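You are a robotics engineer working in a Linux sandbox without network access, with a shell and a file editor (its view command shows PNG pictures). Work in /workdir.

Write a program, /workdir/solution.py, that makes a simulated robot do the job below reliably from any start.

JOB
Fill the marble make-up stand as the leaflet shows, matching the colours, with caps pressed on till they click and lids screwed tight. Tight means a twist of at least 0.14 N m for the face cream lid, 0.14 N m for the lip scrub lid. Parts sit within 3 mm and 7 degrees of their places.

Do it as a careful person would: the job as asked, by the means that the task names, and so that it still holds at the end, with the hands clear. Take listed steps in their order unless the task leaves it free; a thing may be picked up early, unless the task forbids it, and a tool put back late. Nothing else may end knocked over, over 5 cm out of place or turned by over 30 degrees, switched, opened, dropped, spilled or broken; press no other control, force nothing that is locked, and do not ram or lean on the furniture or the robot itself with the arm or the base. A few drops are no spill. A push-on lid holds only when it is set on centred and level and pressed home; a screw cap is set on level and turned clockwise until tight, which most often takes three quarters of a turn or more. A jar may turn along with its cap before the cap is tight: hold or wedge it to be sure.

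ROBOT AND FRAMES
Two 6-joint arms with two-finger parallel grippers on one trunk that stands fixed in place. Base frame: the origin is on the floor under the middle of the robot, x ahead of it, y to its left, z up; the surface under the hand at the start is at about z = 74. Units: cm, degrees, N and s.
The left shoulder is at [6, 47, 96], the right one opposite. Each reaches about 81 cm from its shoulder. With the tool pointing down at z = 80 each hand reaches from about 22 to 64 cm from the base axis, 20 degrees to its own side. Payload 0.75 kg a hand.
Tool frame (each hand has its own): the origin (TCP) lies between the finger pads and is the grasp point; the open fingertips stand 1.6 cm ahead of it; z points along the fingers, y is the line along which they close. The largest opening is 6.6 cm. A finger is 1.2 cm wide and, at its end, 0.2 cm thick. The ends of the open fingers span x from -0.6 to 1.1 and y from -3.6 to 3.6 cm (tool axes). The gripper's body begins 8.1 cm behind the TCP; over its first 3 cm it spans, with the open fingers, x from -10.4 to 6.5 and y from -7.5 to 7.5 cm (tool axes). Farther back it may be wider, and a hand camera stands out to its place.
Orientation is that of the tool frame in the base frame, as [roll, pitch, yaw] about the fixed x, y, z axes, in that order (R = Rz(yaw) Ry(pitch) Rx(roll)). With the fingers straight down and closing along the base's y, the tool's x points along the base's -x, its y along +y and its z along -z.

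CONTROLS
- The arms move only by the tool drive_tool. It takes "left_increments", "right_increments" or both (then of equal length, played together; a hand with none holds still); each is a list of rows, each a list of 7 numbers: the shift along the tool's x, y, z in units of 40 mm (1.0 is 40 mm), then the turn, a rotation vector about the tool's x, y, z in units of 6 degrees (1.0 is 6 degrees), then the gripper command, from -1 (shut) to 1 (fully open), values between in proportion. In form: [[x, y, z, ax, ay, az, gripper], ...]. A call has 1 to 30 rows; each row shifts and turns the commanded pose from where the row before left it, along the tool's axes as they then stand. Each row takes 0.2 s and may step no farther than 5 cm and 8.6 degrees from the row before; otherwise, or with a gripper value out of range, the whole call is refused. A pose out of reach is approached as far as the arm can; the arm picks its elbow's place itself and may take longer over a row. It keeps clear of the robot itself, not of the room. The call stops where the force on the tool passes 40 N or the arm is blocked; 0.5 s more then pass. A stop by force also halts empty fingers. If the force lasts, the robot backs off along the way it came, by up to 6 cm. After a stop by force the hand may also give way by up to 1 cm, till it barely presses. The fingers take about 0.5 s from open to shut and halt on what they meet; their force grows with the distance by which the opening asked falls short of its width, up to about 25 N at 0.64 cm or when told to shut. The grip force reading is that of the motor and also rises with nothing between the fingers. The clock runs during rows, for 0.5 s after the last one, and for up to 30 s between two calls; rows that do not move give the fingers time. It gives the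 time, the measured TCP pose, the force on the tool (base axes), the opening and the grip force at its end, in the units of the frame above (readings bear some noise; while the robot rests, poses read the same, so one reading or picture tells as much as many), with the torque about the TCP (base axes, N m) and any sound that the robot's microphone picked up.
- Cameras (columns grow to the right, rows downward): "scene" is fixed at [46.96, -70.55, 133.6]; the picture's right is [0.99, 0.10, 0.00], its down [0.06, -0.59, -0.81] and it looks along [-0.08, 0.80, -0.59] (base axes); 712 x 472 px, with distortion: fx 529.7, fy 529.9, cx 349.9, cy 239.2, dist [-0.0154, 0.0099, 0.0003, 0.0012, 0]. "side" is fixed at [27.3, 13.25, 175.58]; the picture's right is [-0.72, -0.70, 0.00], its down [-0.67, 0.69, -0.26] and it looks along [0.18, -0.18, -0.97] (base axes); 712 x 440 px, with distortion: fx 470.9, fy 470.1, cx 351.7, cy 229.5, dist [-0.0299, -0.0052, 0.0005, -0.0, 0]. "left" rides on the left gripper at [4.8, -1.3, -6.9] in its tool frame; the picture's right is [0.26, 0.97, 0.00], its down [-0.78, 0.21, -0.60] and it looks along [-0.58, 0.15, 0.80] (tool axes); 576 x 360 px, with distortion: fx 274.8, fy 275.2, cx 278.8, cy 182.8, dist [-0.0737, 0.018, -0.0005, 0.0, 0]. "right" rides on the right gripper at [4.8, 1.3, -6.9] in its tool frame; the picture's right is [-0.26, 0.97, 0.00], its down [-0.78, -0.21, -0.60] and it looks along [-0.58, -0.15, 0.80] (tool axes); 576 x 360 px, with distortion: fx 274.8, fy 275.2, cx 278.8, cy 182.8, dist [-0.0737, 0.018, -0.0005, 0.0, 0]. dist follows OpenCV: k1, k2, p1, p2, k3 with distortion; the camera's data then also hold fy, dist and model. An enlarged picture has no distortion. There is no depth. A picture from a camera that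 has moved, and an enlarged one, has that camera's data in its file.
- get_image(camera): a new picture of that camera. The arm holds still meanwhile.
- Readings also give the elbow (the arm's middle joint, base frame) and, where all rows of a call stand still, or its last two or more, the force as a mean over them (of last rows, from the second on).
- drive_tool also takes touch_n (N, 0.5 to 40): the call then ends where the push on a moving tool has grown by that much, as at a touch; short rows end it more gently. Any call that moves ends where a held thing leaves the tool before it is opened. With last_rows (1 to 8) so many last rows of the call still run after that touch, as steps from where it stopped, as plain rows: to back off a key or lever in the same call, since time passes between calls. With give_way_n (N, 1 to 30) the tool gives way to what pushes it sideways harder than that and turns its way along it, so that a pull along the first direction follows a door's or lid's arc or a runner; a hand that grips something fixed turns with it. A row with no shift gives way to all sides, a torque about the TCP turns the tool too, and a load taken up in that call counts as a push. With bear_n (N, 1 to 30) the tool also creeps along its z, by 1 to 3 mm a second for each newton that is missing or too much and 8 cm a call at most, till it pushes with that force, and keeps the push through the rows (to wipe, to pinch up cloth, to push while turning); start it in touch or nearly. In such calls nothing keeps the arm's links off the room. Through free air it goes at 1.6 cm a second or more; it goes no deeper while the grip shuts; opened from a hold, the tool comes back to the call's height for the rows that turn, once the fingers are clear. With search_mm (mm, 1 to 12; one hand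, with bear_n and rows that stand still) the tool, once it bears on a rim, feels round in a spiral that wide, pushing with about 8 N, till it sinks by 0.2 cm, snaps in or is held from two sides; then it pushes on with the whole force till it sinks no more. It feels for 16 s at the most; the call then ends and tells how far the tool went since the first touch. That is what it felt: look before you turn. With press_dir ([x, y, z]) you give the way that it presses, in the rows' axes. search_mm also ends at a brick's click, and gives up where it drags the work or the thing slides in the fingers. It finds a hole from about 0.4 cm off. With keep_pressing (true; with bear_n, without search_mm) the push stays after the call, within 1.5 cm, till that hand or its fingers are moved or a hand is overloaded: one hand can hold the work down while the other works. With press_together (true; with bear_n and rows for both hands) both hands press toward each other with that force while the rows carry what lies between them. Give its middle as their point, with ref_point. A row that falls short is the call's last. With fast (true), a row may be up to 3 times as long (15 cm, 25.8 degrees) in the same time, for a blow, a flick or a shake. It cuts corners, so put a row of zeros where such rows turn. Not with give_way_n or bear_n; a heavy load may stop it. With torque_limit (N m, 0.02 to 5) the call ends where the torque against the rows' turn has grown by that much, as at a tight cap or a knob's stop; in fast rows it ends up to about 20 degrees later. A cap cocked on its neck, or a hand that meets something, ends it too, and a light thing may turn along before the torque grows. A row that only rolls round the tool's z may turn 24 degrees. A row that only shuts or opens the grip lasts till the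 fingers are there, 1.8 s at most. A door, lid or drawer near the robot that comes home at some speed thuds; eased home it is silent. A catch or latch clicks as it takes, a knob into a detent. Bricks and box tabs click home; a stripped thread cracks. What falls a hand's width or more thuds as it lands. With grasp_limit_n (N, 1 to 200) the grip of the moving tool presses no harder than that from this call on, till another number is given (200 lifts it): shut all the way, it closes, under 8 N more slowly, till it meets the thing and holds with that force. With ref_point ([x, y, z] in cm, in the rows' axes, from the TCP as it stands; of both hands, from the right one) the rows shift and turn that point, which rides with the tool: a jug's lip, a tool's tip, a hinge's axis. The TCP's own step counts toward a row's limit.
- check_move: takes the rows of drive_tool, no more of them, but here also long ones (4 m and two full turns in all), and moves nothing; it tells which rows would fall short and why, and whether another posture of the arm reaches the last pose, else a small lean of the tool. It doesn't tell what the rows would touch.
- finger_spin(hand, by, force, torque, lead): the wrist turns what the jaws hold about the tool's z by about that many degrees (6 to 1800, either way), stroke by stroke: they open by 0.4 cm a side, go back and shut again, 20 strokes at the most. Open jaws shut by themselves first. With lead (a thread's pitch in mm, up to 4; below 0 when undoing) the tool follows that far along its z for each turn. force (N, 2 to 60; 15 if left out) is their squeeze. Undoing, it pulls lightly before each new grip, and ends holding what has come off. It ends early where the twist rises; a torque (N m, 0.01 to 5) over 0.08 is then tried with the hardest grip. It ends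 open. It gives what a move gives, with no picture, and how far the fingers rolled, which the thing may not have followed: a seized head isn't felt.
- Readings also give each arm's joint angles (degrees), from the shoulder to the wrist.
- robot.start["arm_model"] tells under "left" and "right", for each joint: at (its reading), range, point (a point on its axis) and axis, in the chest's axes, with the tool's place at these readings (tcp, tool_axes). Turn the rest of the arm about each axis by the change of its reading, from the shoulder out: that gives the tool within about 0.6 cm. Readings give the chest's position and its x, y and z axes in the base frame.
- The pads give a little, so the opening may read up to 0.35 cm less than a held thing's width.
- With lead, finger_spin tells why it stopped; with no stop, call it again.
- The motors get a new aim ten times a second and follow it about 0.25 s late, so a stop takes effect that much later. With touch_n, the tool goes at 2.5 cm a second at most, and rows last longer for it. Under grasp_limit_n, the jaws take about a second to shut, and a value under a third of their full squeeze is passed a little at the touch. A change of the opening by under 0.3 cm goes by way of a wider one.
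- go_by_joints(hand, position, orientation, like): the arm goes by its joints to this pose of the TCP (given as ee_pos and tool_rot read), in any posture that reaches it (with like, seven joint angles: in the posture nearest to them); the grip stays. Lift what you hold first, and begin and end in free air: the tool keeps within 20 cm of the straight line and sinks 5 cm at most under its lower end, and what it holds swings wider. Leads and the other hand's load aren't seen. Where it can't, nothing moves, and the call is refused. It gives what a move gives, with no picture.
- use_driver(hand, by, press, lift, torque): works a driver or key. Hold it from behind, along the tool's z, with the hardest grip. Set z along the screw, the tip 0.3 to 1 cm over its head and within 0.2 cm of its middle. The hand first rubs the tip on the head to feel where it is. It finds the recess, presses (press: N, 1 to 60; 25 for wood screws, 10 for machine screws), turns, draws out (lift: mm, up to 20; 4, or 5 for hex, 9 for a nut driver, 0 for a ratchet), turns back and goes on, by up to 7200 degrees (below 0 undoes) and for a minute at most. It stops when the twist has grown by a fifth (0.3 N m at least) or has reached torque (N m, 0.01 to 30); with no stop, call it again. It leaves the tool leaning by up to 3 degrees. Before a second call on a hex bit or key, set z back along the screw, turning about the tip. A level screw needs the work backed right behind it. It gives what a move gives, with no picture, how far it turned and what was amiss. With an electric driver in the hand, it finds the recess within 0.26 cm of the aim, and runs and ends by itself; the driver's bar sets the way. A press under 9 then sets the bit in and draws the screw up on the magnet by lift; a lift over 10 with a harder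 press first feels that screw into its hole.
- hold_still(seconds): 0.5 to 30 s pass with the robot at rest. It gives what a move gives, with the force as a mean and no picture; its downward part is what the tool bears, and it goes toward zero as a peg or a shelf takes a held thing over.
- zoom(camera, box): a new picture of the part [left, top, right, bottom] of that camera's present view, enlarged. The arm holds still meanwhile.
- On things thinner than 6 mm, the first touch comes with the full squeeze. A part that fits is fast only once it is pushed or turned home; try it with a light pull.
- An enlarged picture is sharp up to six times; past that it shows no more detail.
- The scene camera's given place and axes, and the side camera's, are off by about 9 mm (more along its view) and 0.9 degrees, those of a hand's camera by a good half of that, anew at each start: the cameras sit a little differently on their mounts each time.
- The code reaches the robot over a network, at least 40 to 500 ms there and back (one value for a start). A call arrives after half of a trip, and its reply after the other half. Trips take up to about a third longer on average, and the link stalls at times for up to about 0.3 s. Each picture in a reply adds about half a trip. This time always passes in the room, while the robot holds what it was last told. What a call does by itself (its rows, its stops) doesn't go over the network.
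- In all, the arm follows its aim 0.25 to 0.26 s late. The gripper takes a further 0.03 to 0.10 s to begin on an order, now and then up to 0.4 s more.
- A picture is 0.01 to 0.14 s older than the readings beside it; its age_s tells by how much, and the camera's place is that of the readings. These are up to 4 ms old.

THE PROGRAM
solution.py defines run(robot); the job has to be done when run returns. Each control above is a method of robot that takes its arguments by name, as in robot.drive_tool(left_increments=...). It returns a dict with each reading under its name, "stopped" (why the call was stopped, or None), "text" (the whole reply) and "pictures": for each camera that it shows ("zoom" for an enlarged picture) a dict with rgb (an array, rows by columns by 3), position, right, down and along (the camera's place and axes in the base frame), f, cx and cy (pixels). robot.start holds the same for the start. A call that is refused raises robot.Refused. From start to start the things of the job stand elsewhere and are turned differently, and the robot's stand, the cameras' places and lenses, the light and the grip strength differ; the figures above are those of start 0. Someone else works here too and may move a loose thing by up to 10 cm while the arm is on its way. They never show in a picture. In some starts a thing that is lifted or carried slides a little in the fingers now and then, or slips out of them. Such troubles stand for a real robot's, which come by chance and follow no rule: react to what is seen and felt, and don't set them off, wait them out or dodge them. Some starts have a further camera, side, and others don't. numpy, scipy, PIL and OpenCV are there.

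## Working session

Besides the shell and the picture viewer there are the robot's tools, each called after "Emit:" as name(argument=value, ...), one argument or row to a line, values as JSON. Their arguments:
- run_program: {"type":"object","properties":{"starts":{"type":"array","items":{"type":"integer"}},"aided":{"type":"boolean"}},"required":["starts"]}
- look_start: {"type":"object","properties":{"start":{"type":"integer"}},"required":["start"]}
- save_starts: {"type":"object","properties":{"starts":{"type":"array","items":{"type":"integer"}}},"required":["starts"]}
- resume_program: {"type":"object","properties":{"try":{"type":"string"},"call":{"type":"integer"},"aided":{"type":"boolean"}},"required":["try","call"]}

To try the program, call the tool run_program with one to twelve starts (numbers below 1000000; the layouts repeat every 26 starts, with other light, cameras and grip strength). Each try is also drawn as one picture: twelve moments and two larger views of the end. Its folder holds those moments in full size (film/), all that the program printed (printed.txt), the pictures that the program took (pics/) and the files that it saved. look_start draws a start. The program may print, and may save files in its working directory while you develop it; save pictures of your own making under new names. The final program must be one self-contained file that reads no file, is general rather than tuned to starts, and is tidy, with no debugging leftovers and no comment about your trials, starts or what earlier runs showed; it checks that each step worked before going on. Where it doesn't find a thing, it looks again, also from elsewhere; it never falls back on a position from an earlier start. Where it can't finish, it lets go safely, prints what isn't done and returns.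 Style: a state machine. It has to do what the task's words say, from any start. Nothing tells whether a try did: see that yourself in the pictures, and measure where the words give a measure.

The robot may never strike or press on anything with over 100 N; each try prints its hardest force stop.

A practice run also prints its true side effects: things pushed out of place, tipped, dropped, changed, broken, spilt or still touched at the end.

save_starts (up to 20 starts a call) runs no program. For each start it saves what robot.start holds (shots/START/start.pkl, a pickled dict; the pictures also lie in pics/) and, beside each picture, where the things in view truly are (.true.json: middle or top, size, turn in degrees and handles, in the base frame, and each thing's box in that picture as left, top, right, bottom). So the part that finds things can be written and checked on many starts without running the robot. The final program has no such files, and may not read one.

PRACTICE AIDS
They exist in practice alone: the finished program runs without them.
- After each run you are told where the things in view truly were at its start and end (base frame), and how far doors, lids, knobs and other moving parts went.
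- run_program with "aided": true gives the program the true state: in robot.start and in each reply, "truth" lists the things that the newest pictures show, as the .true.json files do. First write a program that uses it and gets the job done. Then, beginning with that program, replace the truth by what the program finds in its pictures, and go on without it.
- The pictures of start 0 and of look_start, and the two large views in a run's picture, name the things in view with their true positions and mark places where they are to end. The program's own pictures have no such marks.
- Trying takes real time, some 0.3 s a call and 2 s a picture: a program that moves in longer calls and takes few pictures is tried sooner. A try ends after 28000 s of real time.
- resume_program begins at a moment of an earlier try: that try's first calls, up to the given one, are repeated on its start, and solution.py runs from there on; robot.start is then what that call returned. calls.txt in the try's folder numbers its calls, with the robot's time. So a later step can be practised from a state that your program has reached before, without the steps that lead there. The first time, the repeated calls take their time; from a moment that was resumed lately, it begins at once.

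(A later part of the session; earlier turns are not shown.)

View /workdir/pics/a.png

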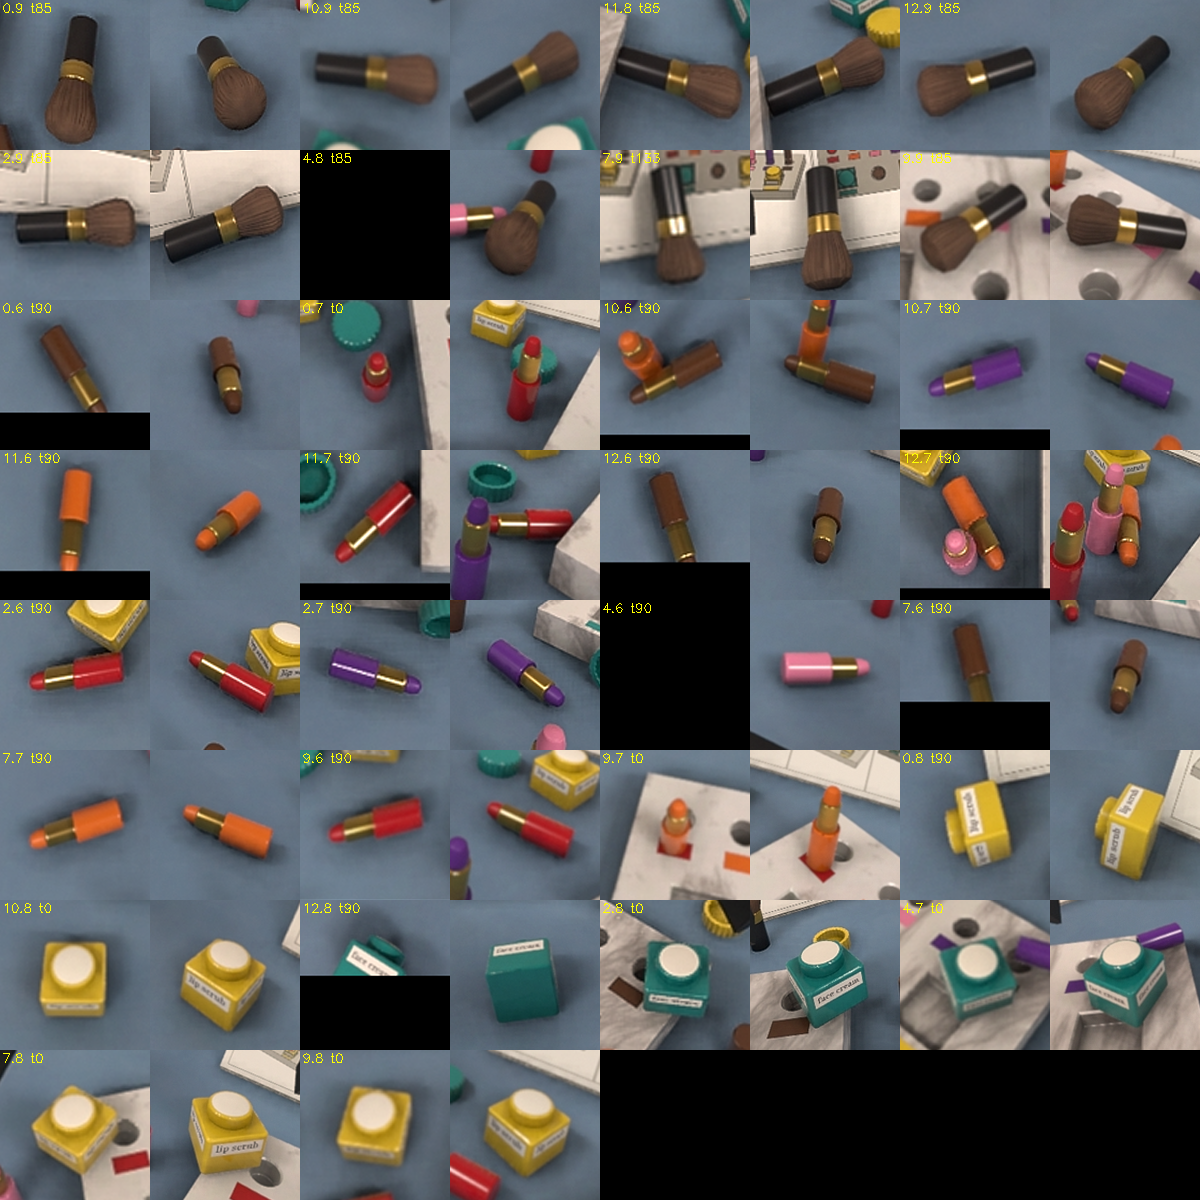

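```bash
cd /workdir && wc -l src/* && cat build.sh && cat src/00_head.py src/10_geometry.py src/20_shapes.py
```

```text
   16 src/00_head.py
   95 src/10_geometry.py
   85 src/20_shapes.py
  283 src/30_vision.py
   53 src/40_kinematics.py
  227 src/50_arm.py
  113 src/55_stand.py
  238 src/60_scene.py
   57 src/65_sighting.py
  272 src/70_plan.py
  452 src/80_job.py
 1891 total
#!/bin/bash
cd /workdir
if [ "$1" = final ]; then cat src/*.py | grep -v 'DEBUG\.' > solution.py; else cat exp/head.py src/*.py exp/debug.py "$@" > solution.py; fi
python3 -m py_compile solution.py && wc -l solution.py
import itertools
import math
from collections import namedtuple
from enum import Enum, auto

import cv2
import numpy as np
from numpy import radians
from numpy.linalg import norm
from scipy.optimize import least_squares, lsq_linear
from scipy.spatial import cKDTree
from scipy.spatial.transform import Rotation


class Trouble(Exception):
    """A step didn't work out."""


# ------------------------------------------------------------------ geometry

UP = np.array([0.0, 0.0, 1.0])


def rot_x(a):
    c, s = np.cos(a), np.sin(a)
    return np.array([[1, 0, 0], [0, c, -s], [0, s, c]])


def rot_y(a):
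    c, s = np.cos(a), np.sin(a)
    return np.array([[c, 0, s], [0, 1, 0], [-s, 0, c]])


def rot_z(a):
    c, s = np.cos(a), np.sin(a)
    return np.array([[c, -s, 0], [s, c, 0], [0, 0, 1]])


def rot_vec(v):
    return cv2.Rodrigues(np.asarray(v, float))[0]


def vec_rot(R):
    return Rotation.from_matrix(R).as_rotvec()


def frame(R=None, p=(0, 0, 0)):
    T = np.eye(4)
    if R is not None:
        T[:3, :3] = R
    T[:3, 3] = p
    return T


def twist(v):
    """The frame of a shift v[:3] and a rotation vector v[3:]."""
    return frame(rot_vec(v[3:]), v[:3])


def untwist(T):
    return np.r_[T[:3, 3], vec_rot(T[:3, :3])]


def inverse(T):
    return frame(T[:3, :3].T, -T[:3, :3].T @ T[:3, 3])


def apply(T, points):
    return np.asarray(points, float) @ T[:3, :3].T + T[:3, 3]


def shifted(T, d):
    return frame(T[:3, :3], T[:3, 3] + d)


def turned(T, R, about):
    """The frame T after the rotation R about a point."""
    return frame(R @ T[:3, :3], about + R @ (T[:3, 3] - about))


def between(A, B, share):
    turn = vec_rot(B[:3, :3] @ A[:3, :3].T)
    return frame(rot_vec(turn * share) @ A[:3, :3], A[:3, 3] + (B[:3, 3] - A[:3, 3]) * share)


def align(a, b):
    """The smallest rotation that takes the unit vector a to b."""
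    axis = np.cross(a, b)
    size = norm(axis)
    return rot_vec(axis / size * np.arctan2(size, a @ b)) if size > 1e-9 else np.eye(3)


def wrap(a, period=2 * np.pi):
    return (a + period / 2) % period - period / 2


def heading(v):
    return np.arctan2(v[1], v[0])


def lean(T):
    """Degrees between the frame's z and the vertical."""
    return math.degrees(math.acos(max(-1, min(1, T[2, 2]))))


def lying(T):
    return 45 < lean(T) < 135


def standing(x, y, z, yaw=0.0):
    return frame(rot_z(yaw), (x, y, z))


# -------------------------------------------------------------------- shapes
# A shape is a list of convex pieces, each a cloud of points in the frame of
# the thing: origin in the middle of its foot, z up. Lengths are in cm.

Piece = namedtuple("Piece", "colour points flat edges_above")
ALL_EDGES, NO_EDGES = -math.inf, math.inf

TABLE_Z = 74.0
STAND_HALF = (13.5, 7.5)
STAND_HEIGHT = 3.0
STICK_COLOURS = ("red", "orange", "pink", "purple", "brown")
POT_COLOURS = ("teal", "yellow")


def lathe(colour, profile, edges_above=ALL_EDGES, flat=False, sides=48):
    a = np.linspace(0, 2 * np.pi, sides, endpoint=False)
    rings = [np.c_[r * np.cos(a), r * np.sin(a), np.full(sides, z)] for r, z in profile]
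    return Piece(colour, np.vstack(rings), flat, edges_above)


def rounded_box(colour, half, height, radius):
    points = []
    for k in range(4):
        corner = rot_z(k * np.pi / 2)
        for a in np.linspace(0, np.pi / 2, 5):
            for b in np.linspace(0, np.pi / 2, 4):
                x, y = half - radius + radius * np.cos(b) * np.array([np.cos(a), np.sin(a)])
                rise = radius * (1 - np.sin(b))
                points += [corner @ [x, y, rise], corner @ [x, y, height - rise]]
    return Piece(colour, np.array(points), False, ALL_EDGES)


def label(colour, u, v, width, depth):
    corners = [(u + i * width / 2, v + j * depth / 2, STAND_HEIGHT) for i in (-1, 1) for j in (-1, 1)]
    return Piece(colour, np.array(corners), True, ALL_EDGES)


def shape_of(kind, colour):
    glossy = "glossy " + colour
    if kind == "lipstick":
        return [lathe(glossy, [(0.94, 0), (1, 0.06), (1, 3.1), (0.9, 3.2)]),
                lathe("gold", [(0.74, 3.2), (0.74, 5.2)], NO_EDGES),
                lathe(colour, [(0.58, 5.3), (0.58, 5.55), (0.45, 6.07), (0.15, 6.28)])]
    if kind == "cap":
        return [lathe(glossy, [(1, 0), (1, 3.7), (0.9, 3.8)])]
    if kind == "pot":
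        return [rounded_box(colour, 2.1, 2.9, 0.3),
                lathe(colour, [(1.48, 2.9), (1.48, 3.55), (1.35, 3.7)]),
                lathe("grey", [(1.29, 3.71)], flat=True)]
    if kind == "lid":
        return [lathe(colour, [(1.95, 0), (1.95, 1.38), (1.86, 1.48)])]
    return [lathe("black", [(0.98, 0), (1.08, 0.1), (1.08, 3.7)]),
            lathe("gold", [(1.15, 3.7), (1.15, 4.9)], NO_EDGES),
            lathe("brown", [(1.05, 4.9), (1.5, 6.2), (1.65, 7.1), (1.42, 7.8), (0.3, 8.1)])]


# The stand's places from left to right, seen from the robot: the lipsticks'
# holes and the pots' pockets, each with a coloured label in front of it.
Place = namedtuple("Place", "kind spot label_spot label_size colours")
PLACES = [Place("lipstick", (u, 4.0), (u, 1.6), (2.6, 1.3), STICK_COLOURS) for u in (-10, -5, 0, 5, 10)]
PLACES += [Place("pot", (u, -3.2), (u, -6.4), (4.0, 1.0), POT_COLOURS) for u in (-7.5, 7.5)]
BRUSH_SPOT = (0.0, -3.2)


def stand_shape(colours):
    corners = [(i * STAND_HALF[0], j * STAND_HALF[1], z) for i in (-1, 1) for j in (-1, 1) for z in (0, STAND_HEIGHT)]
    labels = [label(c, *place.label_spot, *place.label_size) for c, place in zip(colours, PLACES) if c]
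    return labels + [Piece("grey", np.array(corners), False, STAND_HEIGHT - 0.01)]


# A finger's sections: z, the span of x, and the span of y beyond half the opening.
FINGER = [(1.46, -0.105, 0.88, 0.0, 0.17), (-3.0, -1.72, 1.77, 0.45, 2.15), (-6.0, -3.0, 3.0, 0.7, 3.4),
          (-8.1, -3.0, 3.0, 0.7, 3.4)]


def finger_shape(opening):
    pieces = []
    for side in (1, -1):
        rings = [[(x, side * (opening / 2 + y), z) for x in (x0, x1) for y in (y0, y1)]
                 for z, x0, x1, y0, y1 in FINGER]
        pieces.append(Piece("black", np.array(rings[0] + rings[1]), False, -2.7))
        pieces.append(Piece("black", np.array(rings[1] + rings[2]), False, NO_EDGES))
    return pieces
```

```bash
cd /workdir && cat src/30_vision.py src/40_kinematics.py
```

```text
# -------------------------------------------------------------------- vision

# Each colour is a streak in the plane (log r/g, log b/g) of a picture balanced
# on the table: its two ends, its width and its range of brightness.
COLOURS = {
    "table": ((-0.10, 0.07), (-0.19, 0.15), 0.06, 42, 200),
    "grey": ((0.00, 0.00), (0.14, -0.11), 0.055, 78, 400),
    "dim": ((0.01, 0.01), (0.14, -0.07), 0.055, 42, 72),
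    "black": ((-0.15, 0.12), (0.08, -0.05), 0.07, 1, 40),
    "teal": ((-0.50, 0.00), (-1.80, -0.07), 0.10, 22, 220),
    "purple": ((0.15, 0.42), (0.70, 0.92), 0.11, 22, 170),
    "pink": ((0.36, 0.12), (0.62, 0.18), 0.08, 62, 400),
    "red": ((0.90, 0.06), (2.00, 0.22), 0.13, 35, 250),
    "orange": ((0.63, -0.45), (0.80, -1.10), 0.09, 58, 400),
    "brown": ((0.23, -0.09), (0.46, -0.36), 0.07, 22, 100),
    "yellow": ((0.10, -0.42), (0.24, -1.90), 0.10, 35, 400),
}
# Shiny surfaces mirror their surroundings and so shade into other colours.
BLENDS = {
    "glossy red": {"red": 1, "pink": 0.75, "yellow": -1},
    "glossy orange": {"orange": 1, "brown": 0.7, "yellow": -1},
    "glossy pink": {"pink": 1, "yellow": -1},
    "glossy purple": {"purple": 1, "yellow": -1},
    "glossy brown": {"brown": 1, "dim": 0.7, "black": 0.5, "yellow": -1},
    "gold": {"yellow": 1, "brown": 0.8, "orange": 0.4, "dim": 0.3},
}
TABLE_RGB = np.array([80.0, 92.0, 104.0])


def table_gain(rgb, former):
    """The gain that gives the blue table its usual colour."""
    gain = former
    for _ in range(2):
        x = rgb[::3, ::3].reshape(-1, 3) * gain
        r, g, b = x.T
        blue = (b > 1.13 * r) & (g > 1.04 * r) & (b > 1.04 * g) & (b > 55) & (g < 1.5 * r)
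        if blue.mean() < 0.06:
            break
        gain = gain * TABLE_RGB / np.median(x[blue], axis=0)
    return gain


def colour_maps(rgb):
    """Each colour's share in each pixel, in hundredths above 100."""
    logs = np.log(rgb + 8)
    a, b = logs[..., 0] - logs[..., 1], logs[..., 2] - logs[..., 1]
    value = logs.max(axis=2)
    odds = {}
    for name, ((a0, b0), (a1, b1), width, low, high) in COLOURS.items():
        da, db = a1 - a0, b1 - b0
        t = np.clip(((a - a0) * da + (b - b0) * db) / (da * da + db * db), 0, 1)
        far = ((a - a0 - t * da) ** 2 + (b - b0 - t * db) ** 2) / width ** 2
        far += ((value - np.clip(value, math.log(low + 8), math.log(high + 8))) / 0.1) ** 2
        odds[name] = (1 + far / 6) ** -4
    total = sum(odds.values())
    maps = {name: x / total for name, x in odds.items()}
    for name, blend in BLENDS.items():
        maps[name] = sum(share * maps[colour] for colour, share in blend.items())
    return {name: (100.5 + 100 * x).astype(np.uint8) for name, x in maps.items()}


def sample(image, uv):
    uv = np.asarray(uv, np.float32)
    grid = uv.reshape(-1, uv.shape[-2], 2)
    out = cv2.remap(image, grid, None, cv2.INTER_LINEAR, borderMode=cv2.BORDER_REPLICATE)
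    return out.reshape(uv.shape[:-1] + image.shape[2:])


def camera_frame(picture):
    u, _, v = np.linalg.svd(np.c_[picture["right"], picture["down"], picture["along"]])
    return frame(u @ v, picture["position"])


Contour = namedtuple("Contour", "points found normals offered")


class View:
    """A picture without distortion. Poses given to it are in camera axes."""

    def __init__(self, picture, gain):
        self.rgb = np.array(picture["rgb"], np.uint8)
        self.gain = table_gain(self.rgb, gain).astype(np.float32)
        self.f = picture["f"]
        self.centre = np.array([picture["cx"], picture["cy"]])
        self.size = np.array(self.rgb.shape[1::-1])
        self.maps = colour_maps(cv2.GaussianBlur(self.rgb * self.gain, (0, 0), 0.6))
        self.clear = np.ones(self.rgb.shape[:2], np.uint8)
        self.pose = self.tool = self.q = self.opening = None

    def share(self, colour, region):
        return self.maps[colour][region] / 100 - 1

    def share_at(self, colour, uv):
        return sample(self.maps[colour], uv) / 100 - 1

    def project(self, points):
        return points[..., :2] / np.maximum(points[..., 2:], 0.3) * self.f + self.centre

    def rays(self, uv):
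        uv = np.atleast_2d(uv)
        return np.c_[(uv - self.centre) / self.f, np.ones(len(uv))]

    def on_level(self, uv, z):
        """Where the rays through pixels meet a level plane, and the area of a pixel there."""
        rays = self.rays(uv) @ self.pose[:3, :3].T
        fall = np.maximum(-rays[:, 2], 1e-3)
        depth = (self.pose[2, 3] - z) / fall
        return self.pose[:3, 3] + rays * depth[:, None], (depth / self.f) ** 2 / fall

    def blobs(self, colour, clear):
        """The middles and the sizes of the patches of a colour."""
        mask = (self.share(colour, np.s_[:]) > 0.6) & (clear > 0.5)
        _, _, stats, middles = cv2.connectedComponentsWithStats(mask.astype(np.uint8), connectivity=4)
        keep = np.flatnonzero(stats[1:, cv2.CC_STAT_AREA] >= 8) + 1
        return middles[keep], stats[keep, cv2.CC_STAT_AREA]

    def inside(self, uv, margin=0):
        return np.all((uv >= margin) & (uv <= self.size - 1 - margin), axis=-1)

    def outline(self, points):
        uv = self.project(points)
        return uv, cv2.convexHull(uv.astype(np.float32), returnPoints=False)[:, 0]

    def cover(self, shape, T, grow=0):
        """The pixels that a shape takes up."""
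        mask = np.zeros(self.clear.shape, np.uint8)
        for piece in shape:
            points = apply(T, piece.points)
            points = points[points[:, 2] > 0.5]
            if len(points) > 2:
                uv, hull = self.outline(points)
                cv2.fillConvexPoly(mask, np.round(uv[hull] * 8).astype(np.int32), 1, shift=3)
        if grow:
            mask = cv2.dilate(mask, np.ones((2 * grow + 1,) * 2, np.uint8))
        return mask

    def likeness(self, shape, T, clear):
        """How well the picture shows a shape (0 to 1), and how many of its pixels can be seen."""
        clouds = [apply(T, piece.points) for piece in shape]
        if min(cloud[:, 2].min() for cloud in clouds) < 1:
            return 0.0, 0
        uv = self.project(np.vstack(clouds))
        band = int(max(2, 0.3 * self.f / T[2, 3]))
        low, high = np.floor(uv.min(axis=0)).astype(int) - 2 * band, np.ceil(uv.max(axis=0)).astype(int) + 2 * band
        if np.any(high < 0) or np.any(low >= self.size) or np.any(high - low > 3 * self.size):
            return 0.0, 0
        paint = np.zeros((high - low)[::-1], np.uint8)
        for k in sorted(range(len(shape)), key=lambda k: -norm(clouds[k].mean(axis=0)) + shape[k].flat):
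            points, hull = self.outline(clouds[k])
            cv2.fillConvexPoly(paint, np.round((points[hull] - low) * 8).astype(np.int32), k + 1, shift=3)
        whole = np.count_nonzero(paint)
        around = cv2.dilate(paint, np.ones((2 * band + 1,) * 2, np.uint8)) > 0
        (x0, y0), (x1, y1) = np.maximum(low, 0), np.minimum(high, self.size)
        here = np.s_[y0:y1, x0:x1]
        own = np.s_[y0 - low[1]:y1 - low[1], x0 - low[0]:x1 - low[0]]
        free = clear[here] > 0.5
        paint, around = paint[own] * free, around[own] & free & (paint[own] == 0)
        counts = np.array([np.count_nonzero(paint == k + 1) for k in range(len(shape))])
        if counts.sum() < max(12, 0.4 * whole):
            return 0.0, 0
        fills = [self.share(p.colour, here)[paint == k + 1].sum() / max(1, counts[k]) for k, p in enumerate(shape)]
        colours = {p.colour.split()[-1] for p in shape} - {"gold", "grey", "black"}
        spill = sum(self.share(colour, here)[around].sum() for colour in colours)
        fill = np.average(fills, weights=np.sqrt(counts))
        return float(fill * counts.sum() / (counts.sum() + 1.5 * spill)), int(counts.sum())

    def rim(self, shape, T, spacing):
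        """For each piece: points of its outline, their pixels and outward normals."""
        outlines = [self.outline(apply(T, piece.points)) for piece in shape]
        for k, (piece, (uv, hull)) in enumerate(zip(shape, outlines)):
            if piece.edges_above == NO_EDGES or apply(T, piece.points)[:, 2].min() < 1:
                continue
            after = np.roll(hull, -1)
            sides = uv[after] - uv[hull]
            lengths = norm(sides, axis=1) + 1e-9
            ends = np.cumsum(lengths)
            at = np.linspace(0, ends[-1], int(np.clip(ends[-1] / spacing, 8, 160)), endpoint=False)
            i = np.searchsorted(ends, at, side="right")
            t = 1 - (ends[i] - at) / lengths[i]
            points = piece.points[hull[i]] * (1 - t[:, None]) + piece.points[after[i]] * t[:, None]
            pixels = self.project(apply(T, points))
            normals = np.c_[sides[i, 1], -sides[i, 0]] / lengths[i, None]
            normals *= np.sign(np.sum(normals * (pixels - uv[hull].mean(axis=0)), axis=1))[:, None]
            keep = self.inside(pixels, 4) & (points[:, 2] > piece.edges_above)
            if len(hull) <= 4:
                keep &= np.minimum(t, 1 - t) * lengths[i] > 1.5
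            for j, (other, (uv2, hull2)) in enumerate(zip(shape, outlines)):
                if j != k and not piece.flat and not other.flat:
                    keep &= depth_in(uv2[hull2], pixels + 2 * normals) < -0.5
            if keep.any():
                yield piece, points[keep], pixels[keep], normals[keep]

    def contour(self, shape, T, reach, clear=None, spacing=3.0):
        """Finds the outline of a shape within reach pixels of where T puts it."""
        clear = self.clear if clear is None else clear
        steps = np.arange(-reach - 3, reach + 4)
        kernel = np.zeros((len(steps), 2 * reach + 1), np.float32)
        for k in range(2 * reach + 1):
            kernel[k:k + 3, k], kernel[k + 4:k + 7, k] = 1 / 3, -1 / 3
        fine = np.linspace(-2.5, 2.5, 11)
        out, offered = [(np.zeros((0, 3)), np.zeros((0, 2)), np.zeros((0, 2)))], 0
        for piece, points, pixels, normals in self.rim(shape, T, spacing):
            def line(start, s):
                return start[:, None] + s[None, :, None] * normals[:, None]
            drop = self.share_at(piece.colour, line(pixels, steps)) @ kernel
            best = np.argmax(drop * (1 - 0.3 * (steps[3:-3] / (reach + 1)) ** 2), axis=1)
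            good = drop[np.arange(len(best)), best] > 0.4
            found = pixels + (best - reach)[:, None] * normals
            for _ in range(2):
                colours = sample(self.rgb, line(found, fine)) * self.gain
                jump = colours[:, 0] - colours[:, -1]
                contrast = np.sum(jump ** 2, axis=1) + 1e-6
                share = np.einsum("nsc,nc->ns", colours - colours[:, -1:], jump) / contrast[:, None]
                found = found + ((np.clip(share, 0, 1).sum(axis=1) - 0.5) * 0.5 - 2.5)[:, None] * normals
            free = sample(clear, line(pixels, fine)).min(axis=1) > 0.5
            good &= free & (contrast > 150) & self.inside(found, 3)
            good &= sample(clear, line(found, fine)).min(axis=1) > 0.5
            offered += free.sum()
            out.append((points[good], found[good], normals[good]))
        return Contour(*(np.vstack(x) for x in zip(*out)), offered)

    def misfit(self, contour, T):
        return np.sum((self.project(apply(T, contour.points)) - contour.found) * contour.normals, axis=1)


def depth_in(polygon, uv):
    """How far the points lie inside a convex polygon; negative outside."""
    sides = np.roll(polygon, -1, axis=0) - polygon
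    lengths = norm(sides, axis=1)
    polygon, sides = polygon[lengths > 1e-6], sides[lengths > 1e-6] / lengths[lengths > 1e-6, None]
    if len(polygon) < 3:
        return np.full(len(uv), -np.inf)
    inward = np.c_[-sides[:, 1], sides[:, 0]]
    inward *= np.sign(np.sum(inward * (polygon.mean(axis=0) - polygon), axis=1))[:, None]
    return (uv @ inward.T - np.sum(polygon * inward, axis=1)).min(axis=1)


Fit = namedtuple("Fit", "x cov count share")
EDGE_NOISE = 0.5


def fit_contours(items, spread, reaches, mean=None, start=None):
    """Fits parameters to the outlines of shapes; spread is their sigma or covariance beforehand.

    An item is (view, shape, pose in the camera as a function of the parameters, clear mask).
    The fit tells how many outline points agree, and their share of those in view."""
    spread = np.asarray(spread, float)
    prior = np.linalg.inv(spread) if spread.ndim == 2 else np.diag(spread ** -2)
    mean = np.zeros(len(prior)) if mean is None else mean
    x = mean if start is None else start
    for reach in reaches:
        contours = [view.contour(shape, pose(x), reach, clear) for view, shape, pose, clear in items]

        def misfit(y):
            return np.concatenate([it[0].misfit(c, it[2](y)) for it, c in zip(items, contours)])
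        scale = max(0.4, reach / 4)
        for _ in range(3):
            r = misfit(x)
            J = np.array([(misfit(x + 1e-4 * e) - r) / 1e-4 for e in np.eye(len(x))]).T
            weight = 1 / (1 + (r / scale) ** 2) / max(EDGE_NOISE, scale) ** 2
            info = J.T @ (J * weight[:, None]) + prior
            x = x - np.linalg.solve(info, J.T @ (weight * r) + prior @ (x - mean))
    count = int(np.sum(np.abs(misfit(x)) < max(1.0, reaches[-1] / 2)))
    return Fit(x, np.linalg.inv(info), count, count / max(1, sum(c.offered for c in contours)))


def agreement(items, x):
    """The share of the items' outlines that lies where the parameters put it; None where little is in view."""
    count = offered = 0
    for view, shape, pose, clear in items:
        contour = view.contour(shape, pose(x), 3, clear)
        count += np.sum(np.abs(view.misfit(contour, pose(x))) < 1.5)
        offered += contour.offered
    return count / offered if offered > 20 else None


def squeezed(T, share):
    """A round thing's pose in the camera, made slimmer: its glossy flanks mirror what lies behind."""
    across = np.cross(T[:3, 2], T[:3, 3])
    across /= norm(across) + 1e-9
    return frame(T[:3, :3] - share * np.outer(across, across @ T[:3, :3]), T[:3, 3])


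# ---------------------------------------------------------------- kinematics
# Joints: base yaw, shoulder, elbow, forearm roll, wrist pitch, wrist roll.

UPPER_ARM, FOREARM, HAND = math.hypot(30, 5.955), 30.0, 19.97
ELBOW_SET = math.atan2(5.955, 30)
JOINT_LOW = radians([-150, -90, 24, -150, 12, -165])
JOINT_HIGH = radians([150, 67, 165, 150, 120, 165])


def forward(shoulder, q):
    turret = rot_z(q[0])
    forearm = turret @ rot_y(q[1] + q[2])
    wrist = shoulder + turret @ rot_y(q[1] + ELBOW_SET)[:, 2] * UPPER_ARM + forearm[:, 2] * FOREARM
    R = forearm @ rot_z(q[3]) @ rot_y(q[4]) @ rot_z(q[5])
    return frame(R, wrist + HAND * R[:, 2])


def backward(shoulder, T):
    """Joint angles for a tool pose; out of reach, the arm comes out straight."""
    w = T[:3, 3] - HAND * T[:3, 2] - shoulder
    span = norm(w)
    bend = math.acos(min(1.0, (span ** 2 - UPPER_ARM ** 2 - FOREARM ** 2) / (2 * UPPER_ARM * FOREARM)))
    upper = math.acos(w[2] / span) - math.atan2(FOREARM * math.sin(bend), UPPER_ARM + FOREARM * math.cos(bend))
    yaw = heading(w)
    M = (rot_z(yaw) @ rot_y(upper + bend)).T @ T[:3, :3]
    return np.array([yaw, upper - ELBOW_SET, bend + ELBOW_SET, math.atan2(M[1, 2], M[0, 2]),
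                     math.acos(np.clip(M[2, 2], -1, 1)), math.atan2(M[2, 1], -M[2, 0])])


def gravity_load(q):
    """The weight's torque on each joint, as a share of the largest."""
    upper, fore = math.sin(q[1] + ELBOW_SET), math.sin(q[1] + q[2])
    wrist = rot_y(q[1] + q[2]) @ rot_z(q[3])
    hand = wrist @ rot_y(q[4])[:, 2]
    return np.array([0, 0.82 * upper + 0.45 * fore + 0.09 * hand[0], 0.9 * fore + 0.18 * hand[0],
                     -fore * hand[1], wrist[1, 1] * hand[0] - wrist[0, 1] * hand[1], 0])


def joint_margin(q):
    """Degrees to the nearest end of the joints' working ranges."""
    return math.degrees(min((q - JOINT_LOW).min(), (JOINT_HIGH - q).min()))


def tool_axes(azimuth, tilt):
    """Fingers that point down, tilted towards an azimuth, and close level."""
    return rot_z(azimuth) @ rot_y(-tilt) @ np.diag([-1.0, 1.0, -1.0])


def read_pose(reply, side):
    R = Rotation.from_euler("xyz", reply[side + "_tool_rot"], degrees=True).as_matrix()
    return frame(R, reply[side + "_ee_pos"])
```

```bash
cd /workdir && cat src/50_arm.py src/55_stand.py
```

```text
# ---------------------------------------------------------------------- arms

# What the readings may be off by: the joints' zeros, their sag under the arm's
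# weight, the shoulder's place and the hand camera's seat.
ERROR_SIGMA = np.r_[[0.03] * 6, [0.007] * 4, [0.1] * 3, 0.5, 0.5, 1.0, [0.01] * 3]
# How far the command must lead a joint before friction lets it follow.
PLAY = radians([0.22, 0.65, 0.08, 0, 0, 0])
# How freely each joint may be used for steering.
STEERING = radians([1, 0.15, 0.4, 1, 1, 1])
FREE_PUSH = 4.5     # friction alone reads as up to this upward force
# Degrees of the elbow: nearly straight, the arm reads its friction as a great force.
LEAST_ELBOW, EASY_ELBOW = 23, 33
WIDEST = 6.6
WHOLE_PICTURE = (0, 0, 576, 360)
SIGHT = rot_y(radians(-16)) @ UP


class Arm:
    """An arm: its readings, where its hand truly is, and how to move it."""

    def __init__(self, robot, side):
        self.robot, self.side = robot, side
        self.sign = 1 if side == "left" else -1
        self.shoulder = np.add(robot.start["chest position"], robot.start["arm_model"][side]["point"][1])
        picture = robot.start["pictures"][side]
        self.seat = inverse(read_pose(robot.start, side)) @ camera_frame(picture)
        self.focal, self.principal = 0.97 * picture["f"], np.array([picture["cx"], picture["cy"]])
        self.errors = np.zeros(len(ERROR_SIGMA))
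        self.base = np.eye(4)
        self.gain = np.ones(3)
        self.lag, self.strain = np.zeros(6), np.zeros(6)
        self.grip = WIDEST
        self.heard = ""
        self.read(robot.start)

    def read(self, reply):
        self.reply = reply
        self.q = backward(self.shoulder, read_pose(reply, self.side))
        self.opening = reply[self.side + "_opening"]
        self.push = reply[self.side + "_contact_force"][2]
        self.roll_torque = -read_pose(reply, self.side)[:3, 2] @ reply[self.side + "_torque"]

    def pose_at(self, q, errors=None):
        e = self.errors if errors is None else errors
        return self.base @ forward(self.shoulder + e[10:13], q + e[:6] + np.r_[0, e[6:10], 0] * gravity_load(q))

    def mount(self, errors=None):
        return self.seat @ twist((self.errors if errors is None else errors)[13:19])

    def joints_for(self, T):
        e = self.errors
        q = backward(self.shoulder + e[10:13], inverse(self.base) @ T) - e[:6]
        return q - np.r_[0, e[6:10], 0] * gravity_load(q)

    def margin(self, T):
        return joint_margin(self.joints_for(T))

    def elbow_at(self, T):
        return math.degrees(self.joints_for(T)[2])

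    def within_reach(self, T):
        """The pose, if need be with the fingers tilted outwards so that the elbow stays bent."""
        axis = rot_z(self.bearing(T[:3, 3]))[:, 1]
        poses = [turned(T, rot_vec(-radians(degrees) * axis), T[:3, 3]) for degrees in range(30)]
        return next((pose for pose in poses if self.elbow_at(pose) > EASY_ELBOW), T)

    def links(self, q):
        """Points along the upper arm and the forearm."""
        elbow = self.shoulder + (rot_z(q[0]) @ rot_y(q[1] + ELBOW_SET))[:, 2] * UPPER_ARM
        wrist = apply(self.pose_at(q), -HAND * UP)
        return np.vstack([np.linspace(self.shoulder, elbow, 7), np.linspace(elbow, wrist, 7)])

    @property
    def pose(self):
        return self.pose_at(self.q)

    def bearing(self, point):
        return heading(point - self.shoulder)

    def gaze(self, target, swing, tilt, distance, roll=0.0):
        """The tool pose that shows a point clear of the fingers. Angles in degrees."""
        azimuth = self.bearing(target) + self.sign * radians(swing)
        R = tool_axes(azimuth, radians(tilt)) @ rot_z(self.sign * radians(roll))
        return frame(R, target - R @ (SIGHT * distance + self.seat[:3, 3]))

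    def reachable_gaze(self, target, swing, tilt, distance, roll=0.0, lowest=TABLE_Z + 14):
        """The gaze nearest to the one asked for that the arm can take up, high enough over the table."""
        changes = itertools.product((0, 5, 10, 15, 20, 30, 40), (0, 3, 6, 10, 15), (1, 0.6, 0.3))
        for more_tilt, farther, share in sorted(changes, key=lambda c: c[0] + 2 * c[1] - 30 * c[2]):
            T = self.gaze(target, swing * share, min(tilt + more_tilt, 55), distance + farther, roll)
            if self.margin(T) > 2 and T[2, 3] > lowest:
                return T
        return None

    def box_around(self, point, radius):
        """The part of the picture that shows so many cm around a point."""
        local = apply(inverse(self.pose @ self.mount()), point)
        size = np.array(WHOLE_PICTURE[2:]) / 2
        half = size * np.clip(self.focal * radius / local[2] / size[1], 0.2, 1)
        middle = np.clip(self.principal + self.focal * local[:2] / local[2], half, 2 * size - half)
        return (*(middle - half), *(middle + half))

    def look(self, box=WHOLE_PICTURE):
        picture = self.robot.zoom(camera=self.side, box=[float(b) for b in box])["pictures"]["zoom"]
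        view = View(picture, self.gain)
        self.gain = view.gain
        view.q = backward(self.shoulder, camera_frame(picture) @ inverse(self.seat))
        view.opening = self.opening
        self.register(view)
        return view

    def register(self, view):
        """Gives a view of this hand's camera its place, and masks the fingers out."""
        view.tool = self.pose_at(view.q)
        view.pose = view.tool @ self.mount()
        fingers = view.cover(finger_shape(view.opening), inverse(self.mount()), grow=int(view.f / 90))
        view.clear = 1 - fingers

    def drive(self, path, still=0):
        """Leads the arm through joint readings, with each command ahead by the joints' play."""
        before, T = self.q, forward(self.shoulder, self.q + self.lag)
        grip = float(np.clip(2 * self.grip / WIDEST - 1, -1, 1))
        rows = []
        for q in path:
            self.lag = np.where(np.abs(q - before) > 1e-4, np.sign(q - before) * PLAY, self.lag)
            before, aim = q, forward(self.shoulder, q + self.lag)
            whole = untwist(inverse(T) @ aim)
            for left in range(int(max(norm(whole[:3]) / 4.5, norm(whole[3:]) / radians(8))) + 1, 0, -1):
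                step = untwist(inverse(T) @ aim) / left
                rows.append([*map(float, step[:3] / 4), *map(float, np.degrees(step[3:]) / 6), grip])
                T = T @ twist(step)
        rows += [[0.0] * 6 + [grip]] * still
        for i in range(0, len(rows), 30):
            reply = self.robot.drive_tool(**{self.side + "_increments": rows[i:i + 30]})
            self.read(reply)
            self.heard += str(reply.get("heard", ""))
            if reply["stopped"]:
                self.lag, self.strain = np.zeros(6), np.zeros(6)
                raise Trouble(reply["stopped"])

    def travel(self, T):
        """Moves by the joints, on a way that doesn't sag below its ends."""
        start, goal = self.pose, self.joints_for(T)
        turn = np.degrees(np.abs(goal - self.q).max())
        count = int(max(norm(T[:3, 3] - start[:3, 3]) / 2.2, turn / 2.6)) + 2
        path = []
        for share in (1 - np.cos(np.linspace(0, np.pi, count + 1)[1:])) / 2:
            P = self.pose_at(self.q + share * (goal - self.q))
            P[2, 3] = max(P[2, 3], start[2, 3] + share * (T[2, 3] - start[2, 3]))
            path.append(self.joints_for(P))
        self.drive(path)

    def slide(self, T):
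        """Moves in a straight line."""
        start = self.pose
        move = untwist(inverse(start) @ T)
        count = int(max(norm(move[:3]), np.degrees(norm(move[3:])) / 4)) + 1
        self.drive([self.joints_for(between(start, T, (i + 1) / count)) for i in range(count)])

    def swing(self, centre, degrees):
        """Turns the hand about the vertical through a point."""
        start, count = self.pose, int(abs(degrees) / 4) + 1
        angles = np.linspace(0, radians(degrees), count + 1)[1:]
        self.drive([self.joints_for(turned(start, rot_z(a), centre)) for a in angles], still=1)

    def jacobian(self, point):
        """How a point of the hand shifts, and how the hand turns, with each joint."""
        P = self.pose
        moved = [self.pose_at(self.q + 1e-4 * e) for e in np.eye(6)]
        return np.array([np.r_[apply(M, point) - apply(P, point), vec_rot(M[:3, :3] @ P[:3, :3].T)] for M in moved]).T / 1e-4

    def nudge(self, T, point, drop, slack=0.0):
        """One step down, which also steers a point of the hand over its place in the pose T.

        The shoulder has much play, so it is never turned back; the wrist makes up for it."""
        J, miss = self.jacobian(point), -self.offset(T, point)[:2]
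        miss *= 0.55 * np.clip(1 - slack / (norm(miss) + 1e-9), 0, 1)
        turn = 0.5 * vec_rot(T[:3, :3] @ self.pose[:3, :3].T)
        weights = 1 / np.r_[0.01, 0.01, 0.03, [radians(0.5)] * 3]
        plain = np.linalg.solve(J, [0, 0, -drop, 0, 0, 0])
        damping = 1 / STEERING
        low = np.r_[-np.inf, 0, [-np.inf] * 4]
        step = lsq_linear(np.vstack([J * weights[:, None], np.diag(damping)]),
                          np.r_[np.r_[miss, -drop, turn] * weights, plain * damping], (low, np.inf)).x
        aim = self.q + step
        self.drive([aim - step / 2, aim])
        self.strain = (self.strain + aim - self.q) * (self.push > FREE_PUSH)

    def offset(self, T, point):
        return apply(self.pose, point) - apply(T, point)

    def lower(self, T, point, height=0.0, force=6.5, slack=0.0):
        """Steps down till a point of the hand is so high over its place in T, or till the hand bears with a force."""
        for _ in range(70):
            left = self.offset(T, point)[2] - height
            if left < 0.1:
                return True
            if self.push > force:
                break
            self.nudge(T, point, min(0.3, 0.75 * left), slack)
        return False

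    def centre(self, T, point, within, lowest):
        """Steers sideways, till the point is well over its place or has sunk too low for that."""
        for _ in range(6):
            d = self.offset(T, point)
            if norm(d[:2]) < within or d[2] < lowest:
                break
            self.nudge(T, point, 0.0)

    def ease_off(self):
        """Takes back what the command has run ahead of a hand that bears on something."""
        if self.strain.any():
            self.drive([self.q - share * self.strain for share in (0.3, 0.6, 0.8)])
        self.strain = np.zeros(6)

    def open_to(self, width):
        self.grip = width
        self.drive([], still=5)

    def holds_something(self):
        return self.grip == 0 and self.opening > 0.5

    def clicked(self):
        return "snap" in self.heard or "click" in self.heard


# ----------------------------------------------------------------- the stand

# Ways to look at the stand for measuring an arm: swing, tilt, distance, roll,
# and how far to the arm's own side of the stand's middle it aims.
MEASURING_VIEWS = [(20, 15, 22, -30, 0), (0, 15, 20, 30, 5), (-20, 30, 35, 0, 5), (-40, 45, 30, -30, 5),
                   (-20, 45, 27, 30, -5), (20, 45, 27, 0, -5), (40, 45, 27, 30, 5), (60, 15, 20, -30, 5),
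                   (60, 15, 30, 30, 0), (20, 30, 22, 0, 0)]


def match_labels(view, allowed):
    """Picks the stand's labels out of the coloured patches: {place: (colour, pixel)} and the stand's pose."""
    colours, pixels, spots = [], [], []
    for colour in STICK_COLOURS + POT_COLOURS:
        middles, sizes = view.blobs(colour, view.clear)
        points, areas = view.on_level(middles, TABLE_Z + STAND_HEIGHT)
        for middle, point, area in zip(middles, points, sizes * areas):
            if 1.2 < area < 7:
                colours.append(colour)
                pixels.append(middle)
                spots.append(complex(*point[:2]))
    spots = np.array(spots)
    model = np.array([complex(*place.label_spot) for place in PLACES])
    barred = np.array([[0 if c in choice else 99 for c in colours] for choice in allowed])
    best = (0, {}, None)
    for i, j in itertools.combinations(range(len(PLACES)), 2):
        for a, b in itertools.product(np.flatnonzero(barred[i] == 0), np.flatnonzero(barred[j] == 0)):
            factor = (spots[b] - spots[a]) / (model[j] - model[i])
            if not 0.8 < abs(factor) < 1.25:
                continue
            origin = spots[a] - factor * model[i]
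            gaps = np.abs((origin + factor * model)[:, None] - spots) + barred
            found = {k: (colours[n], pixels[n]) for k, n in enumerate(gaps.argmin(axis=1)) if gaps[k, n] < 1.3}
            score = len({c for c, _ in found.values()}) - np.minimum(gaps.min(axis=1), 1.3).mean() / 2
            if score > best[0]:
                best = (score, found, standing(origin.real, origin.imag, TABLE_Z, np.angle(factor)))
    return best[1:]


def read_labels(views, stand):
    """The colour of each place's label."""
    votes = np.zeros((len(PLACES), len(COLOURS)))
    names = list(COLOURS)
    for view in views:
        points = apply(inverse(view.pose) @ stand, [(*place.label_spot, STAND_HEIGHT) for place in PLACES])
        uv = view.project(points)
        seen = view.inside(uv) * sample(view.clear, uv)
        votes += seen[:, None] * np.array([view.share_at(name, uv) for name in names]).T
    orders = (a + b for a in itertools.permutations(STICK_COLOURS) for b in itertools.permutations(POT_COLOURS))
    return max(orders, key=lambda order: sum(votes[k, names.index(colour)] for k, colour in enumerate(order)))


class Gauge:
    """Finds an arm's errors from what its camera sees of its fingers and of the stand."""

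    SIGMA = np.r_[ERROR_SIGMA, 3.0, 3.0, 0.2]

    def __init__(self, arm):
        self.arm = arm
        self.x, self.cov = np.zeros(len(self.SIGMA)), np.diag(self.SIGMA ** 2)
        self.items, self.views = [], []
        self.guess = self.shape = None

    def stand(self, x):
        return self.guess @ standing(x[-3], x[-2], 0, x[-1])

    def seen_from(self, view):
        return lambda x: inverse(self.arm.pose_at(view.q, x) @ self.arm.mount(x)) @ self.stand(x)

    def adopt(self, fit, items):
        self.x, self.cov = fit.x, 4 * fit.cov
        self.items += items
        self.arm.errors = fit.x[:len(ERROR_SIGMA)]

    def add_fingers(self, views):
        items = [(v, finger_shape(v.opening), lambda x: inverse(self.arm.mount(x)), np.ones_like(v.clear))
                 for v in views]
        fit = fit_contours(items, self.SIGMA, (32, 20, 12, 6, 3, 2))
        if fit.share < 0.5:
            return False
        self.adopt(fit, items)
        self.cov = np.diag(self.SIGMA ** 2)
        self.cov[13:19, 13:19] = 4 * fit.cov[13:19, 13:19]
        return True

    def add_first(self, view, colours):
        """Finds the stand by its labels; their colours may be known or not."""
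        found, self.guess = match_labels(view, [[c] for c in colours] if colours else [p.colours for p in PLACES])
        if len(found) < 5:
            return False
        self.shape = stand_shape(colours or [found[k][0] if k in found else None for k in range(len(PLACES))])
        points = np.array([(*PLACES[k].label_spot, STAND_HEIGHT) for k in found])
        pixels = np.array([pixel for _, pixel in found.values()])
        pose, firm = self.seen_from(view), np.linalg.cholesky(np.linalg.inv(self.cov)).T

        def miss(x):
            return np.r_[(view.project(apply(pose(x), points)) - pixels).ravel(), firm @ (x - self.x)]
        return self.add(view, (5, 3, 2), least_squares(miss, self.x, loss="soft_l1").x)

    def add(self, view, reaches=(16, 9, 5, 3, 2), start=None):
        item = (view, self.shape, self.seen_from(view), view.clear)
        fit = fit_contours([item], self.cov, reaches, self.x, start)
        if fit.count < 40 or fit.share < 0.5:
            return False
        self.adopt(fit, [item])
        self.views.append(view)
        if len(self.views) in (3, 6):
            self.refit()
        return True

    def refit(self):
        self.adopt(fit_contours(self.items, self.SIGMA, (3, 2), start=self.x), [])
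```

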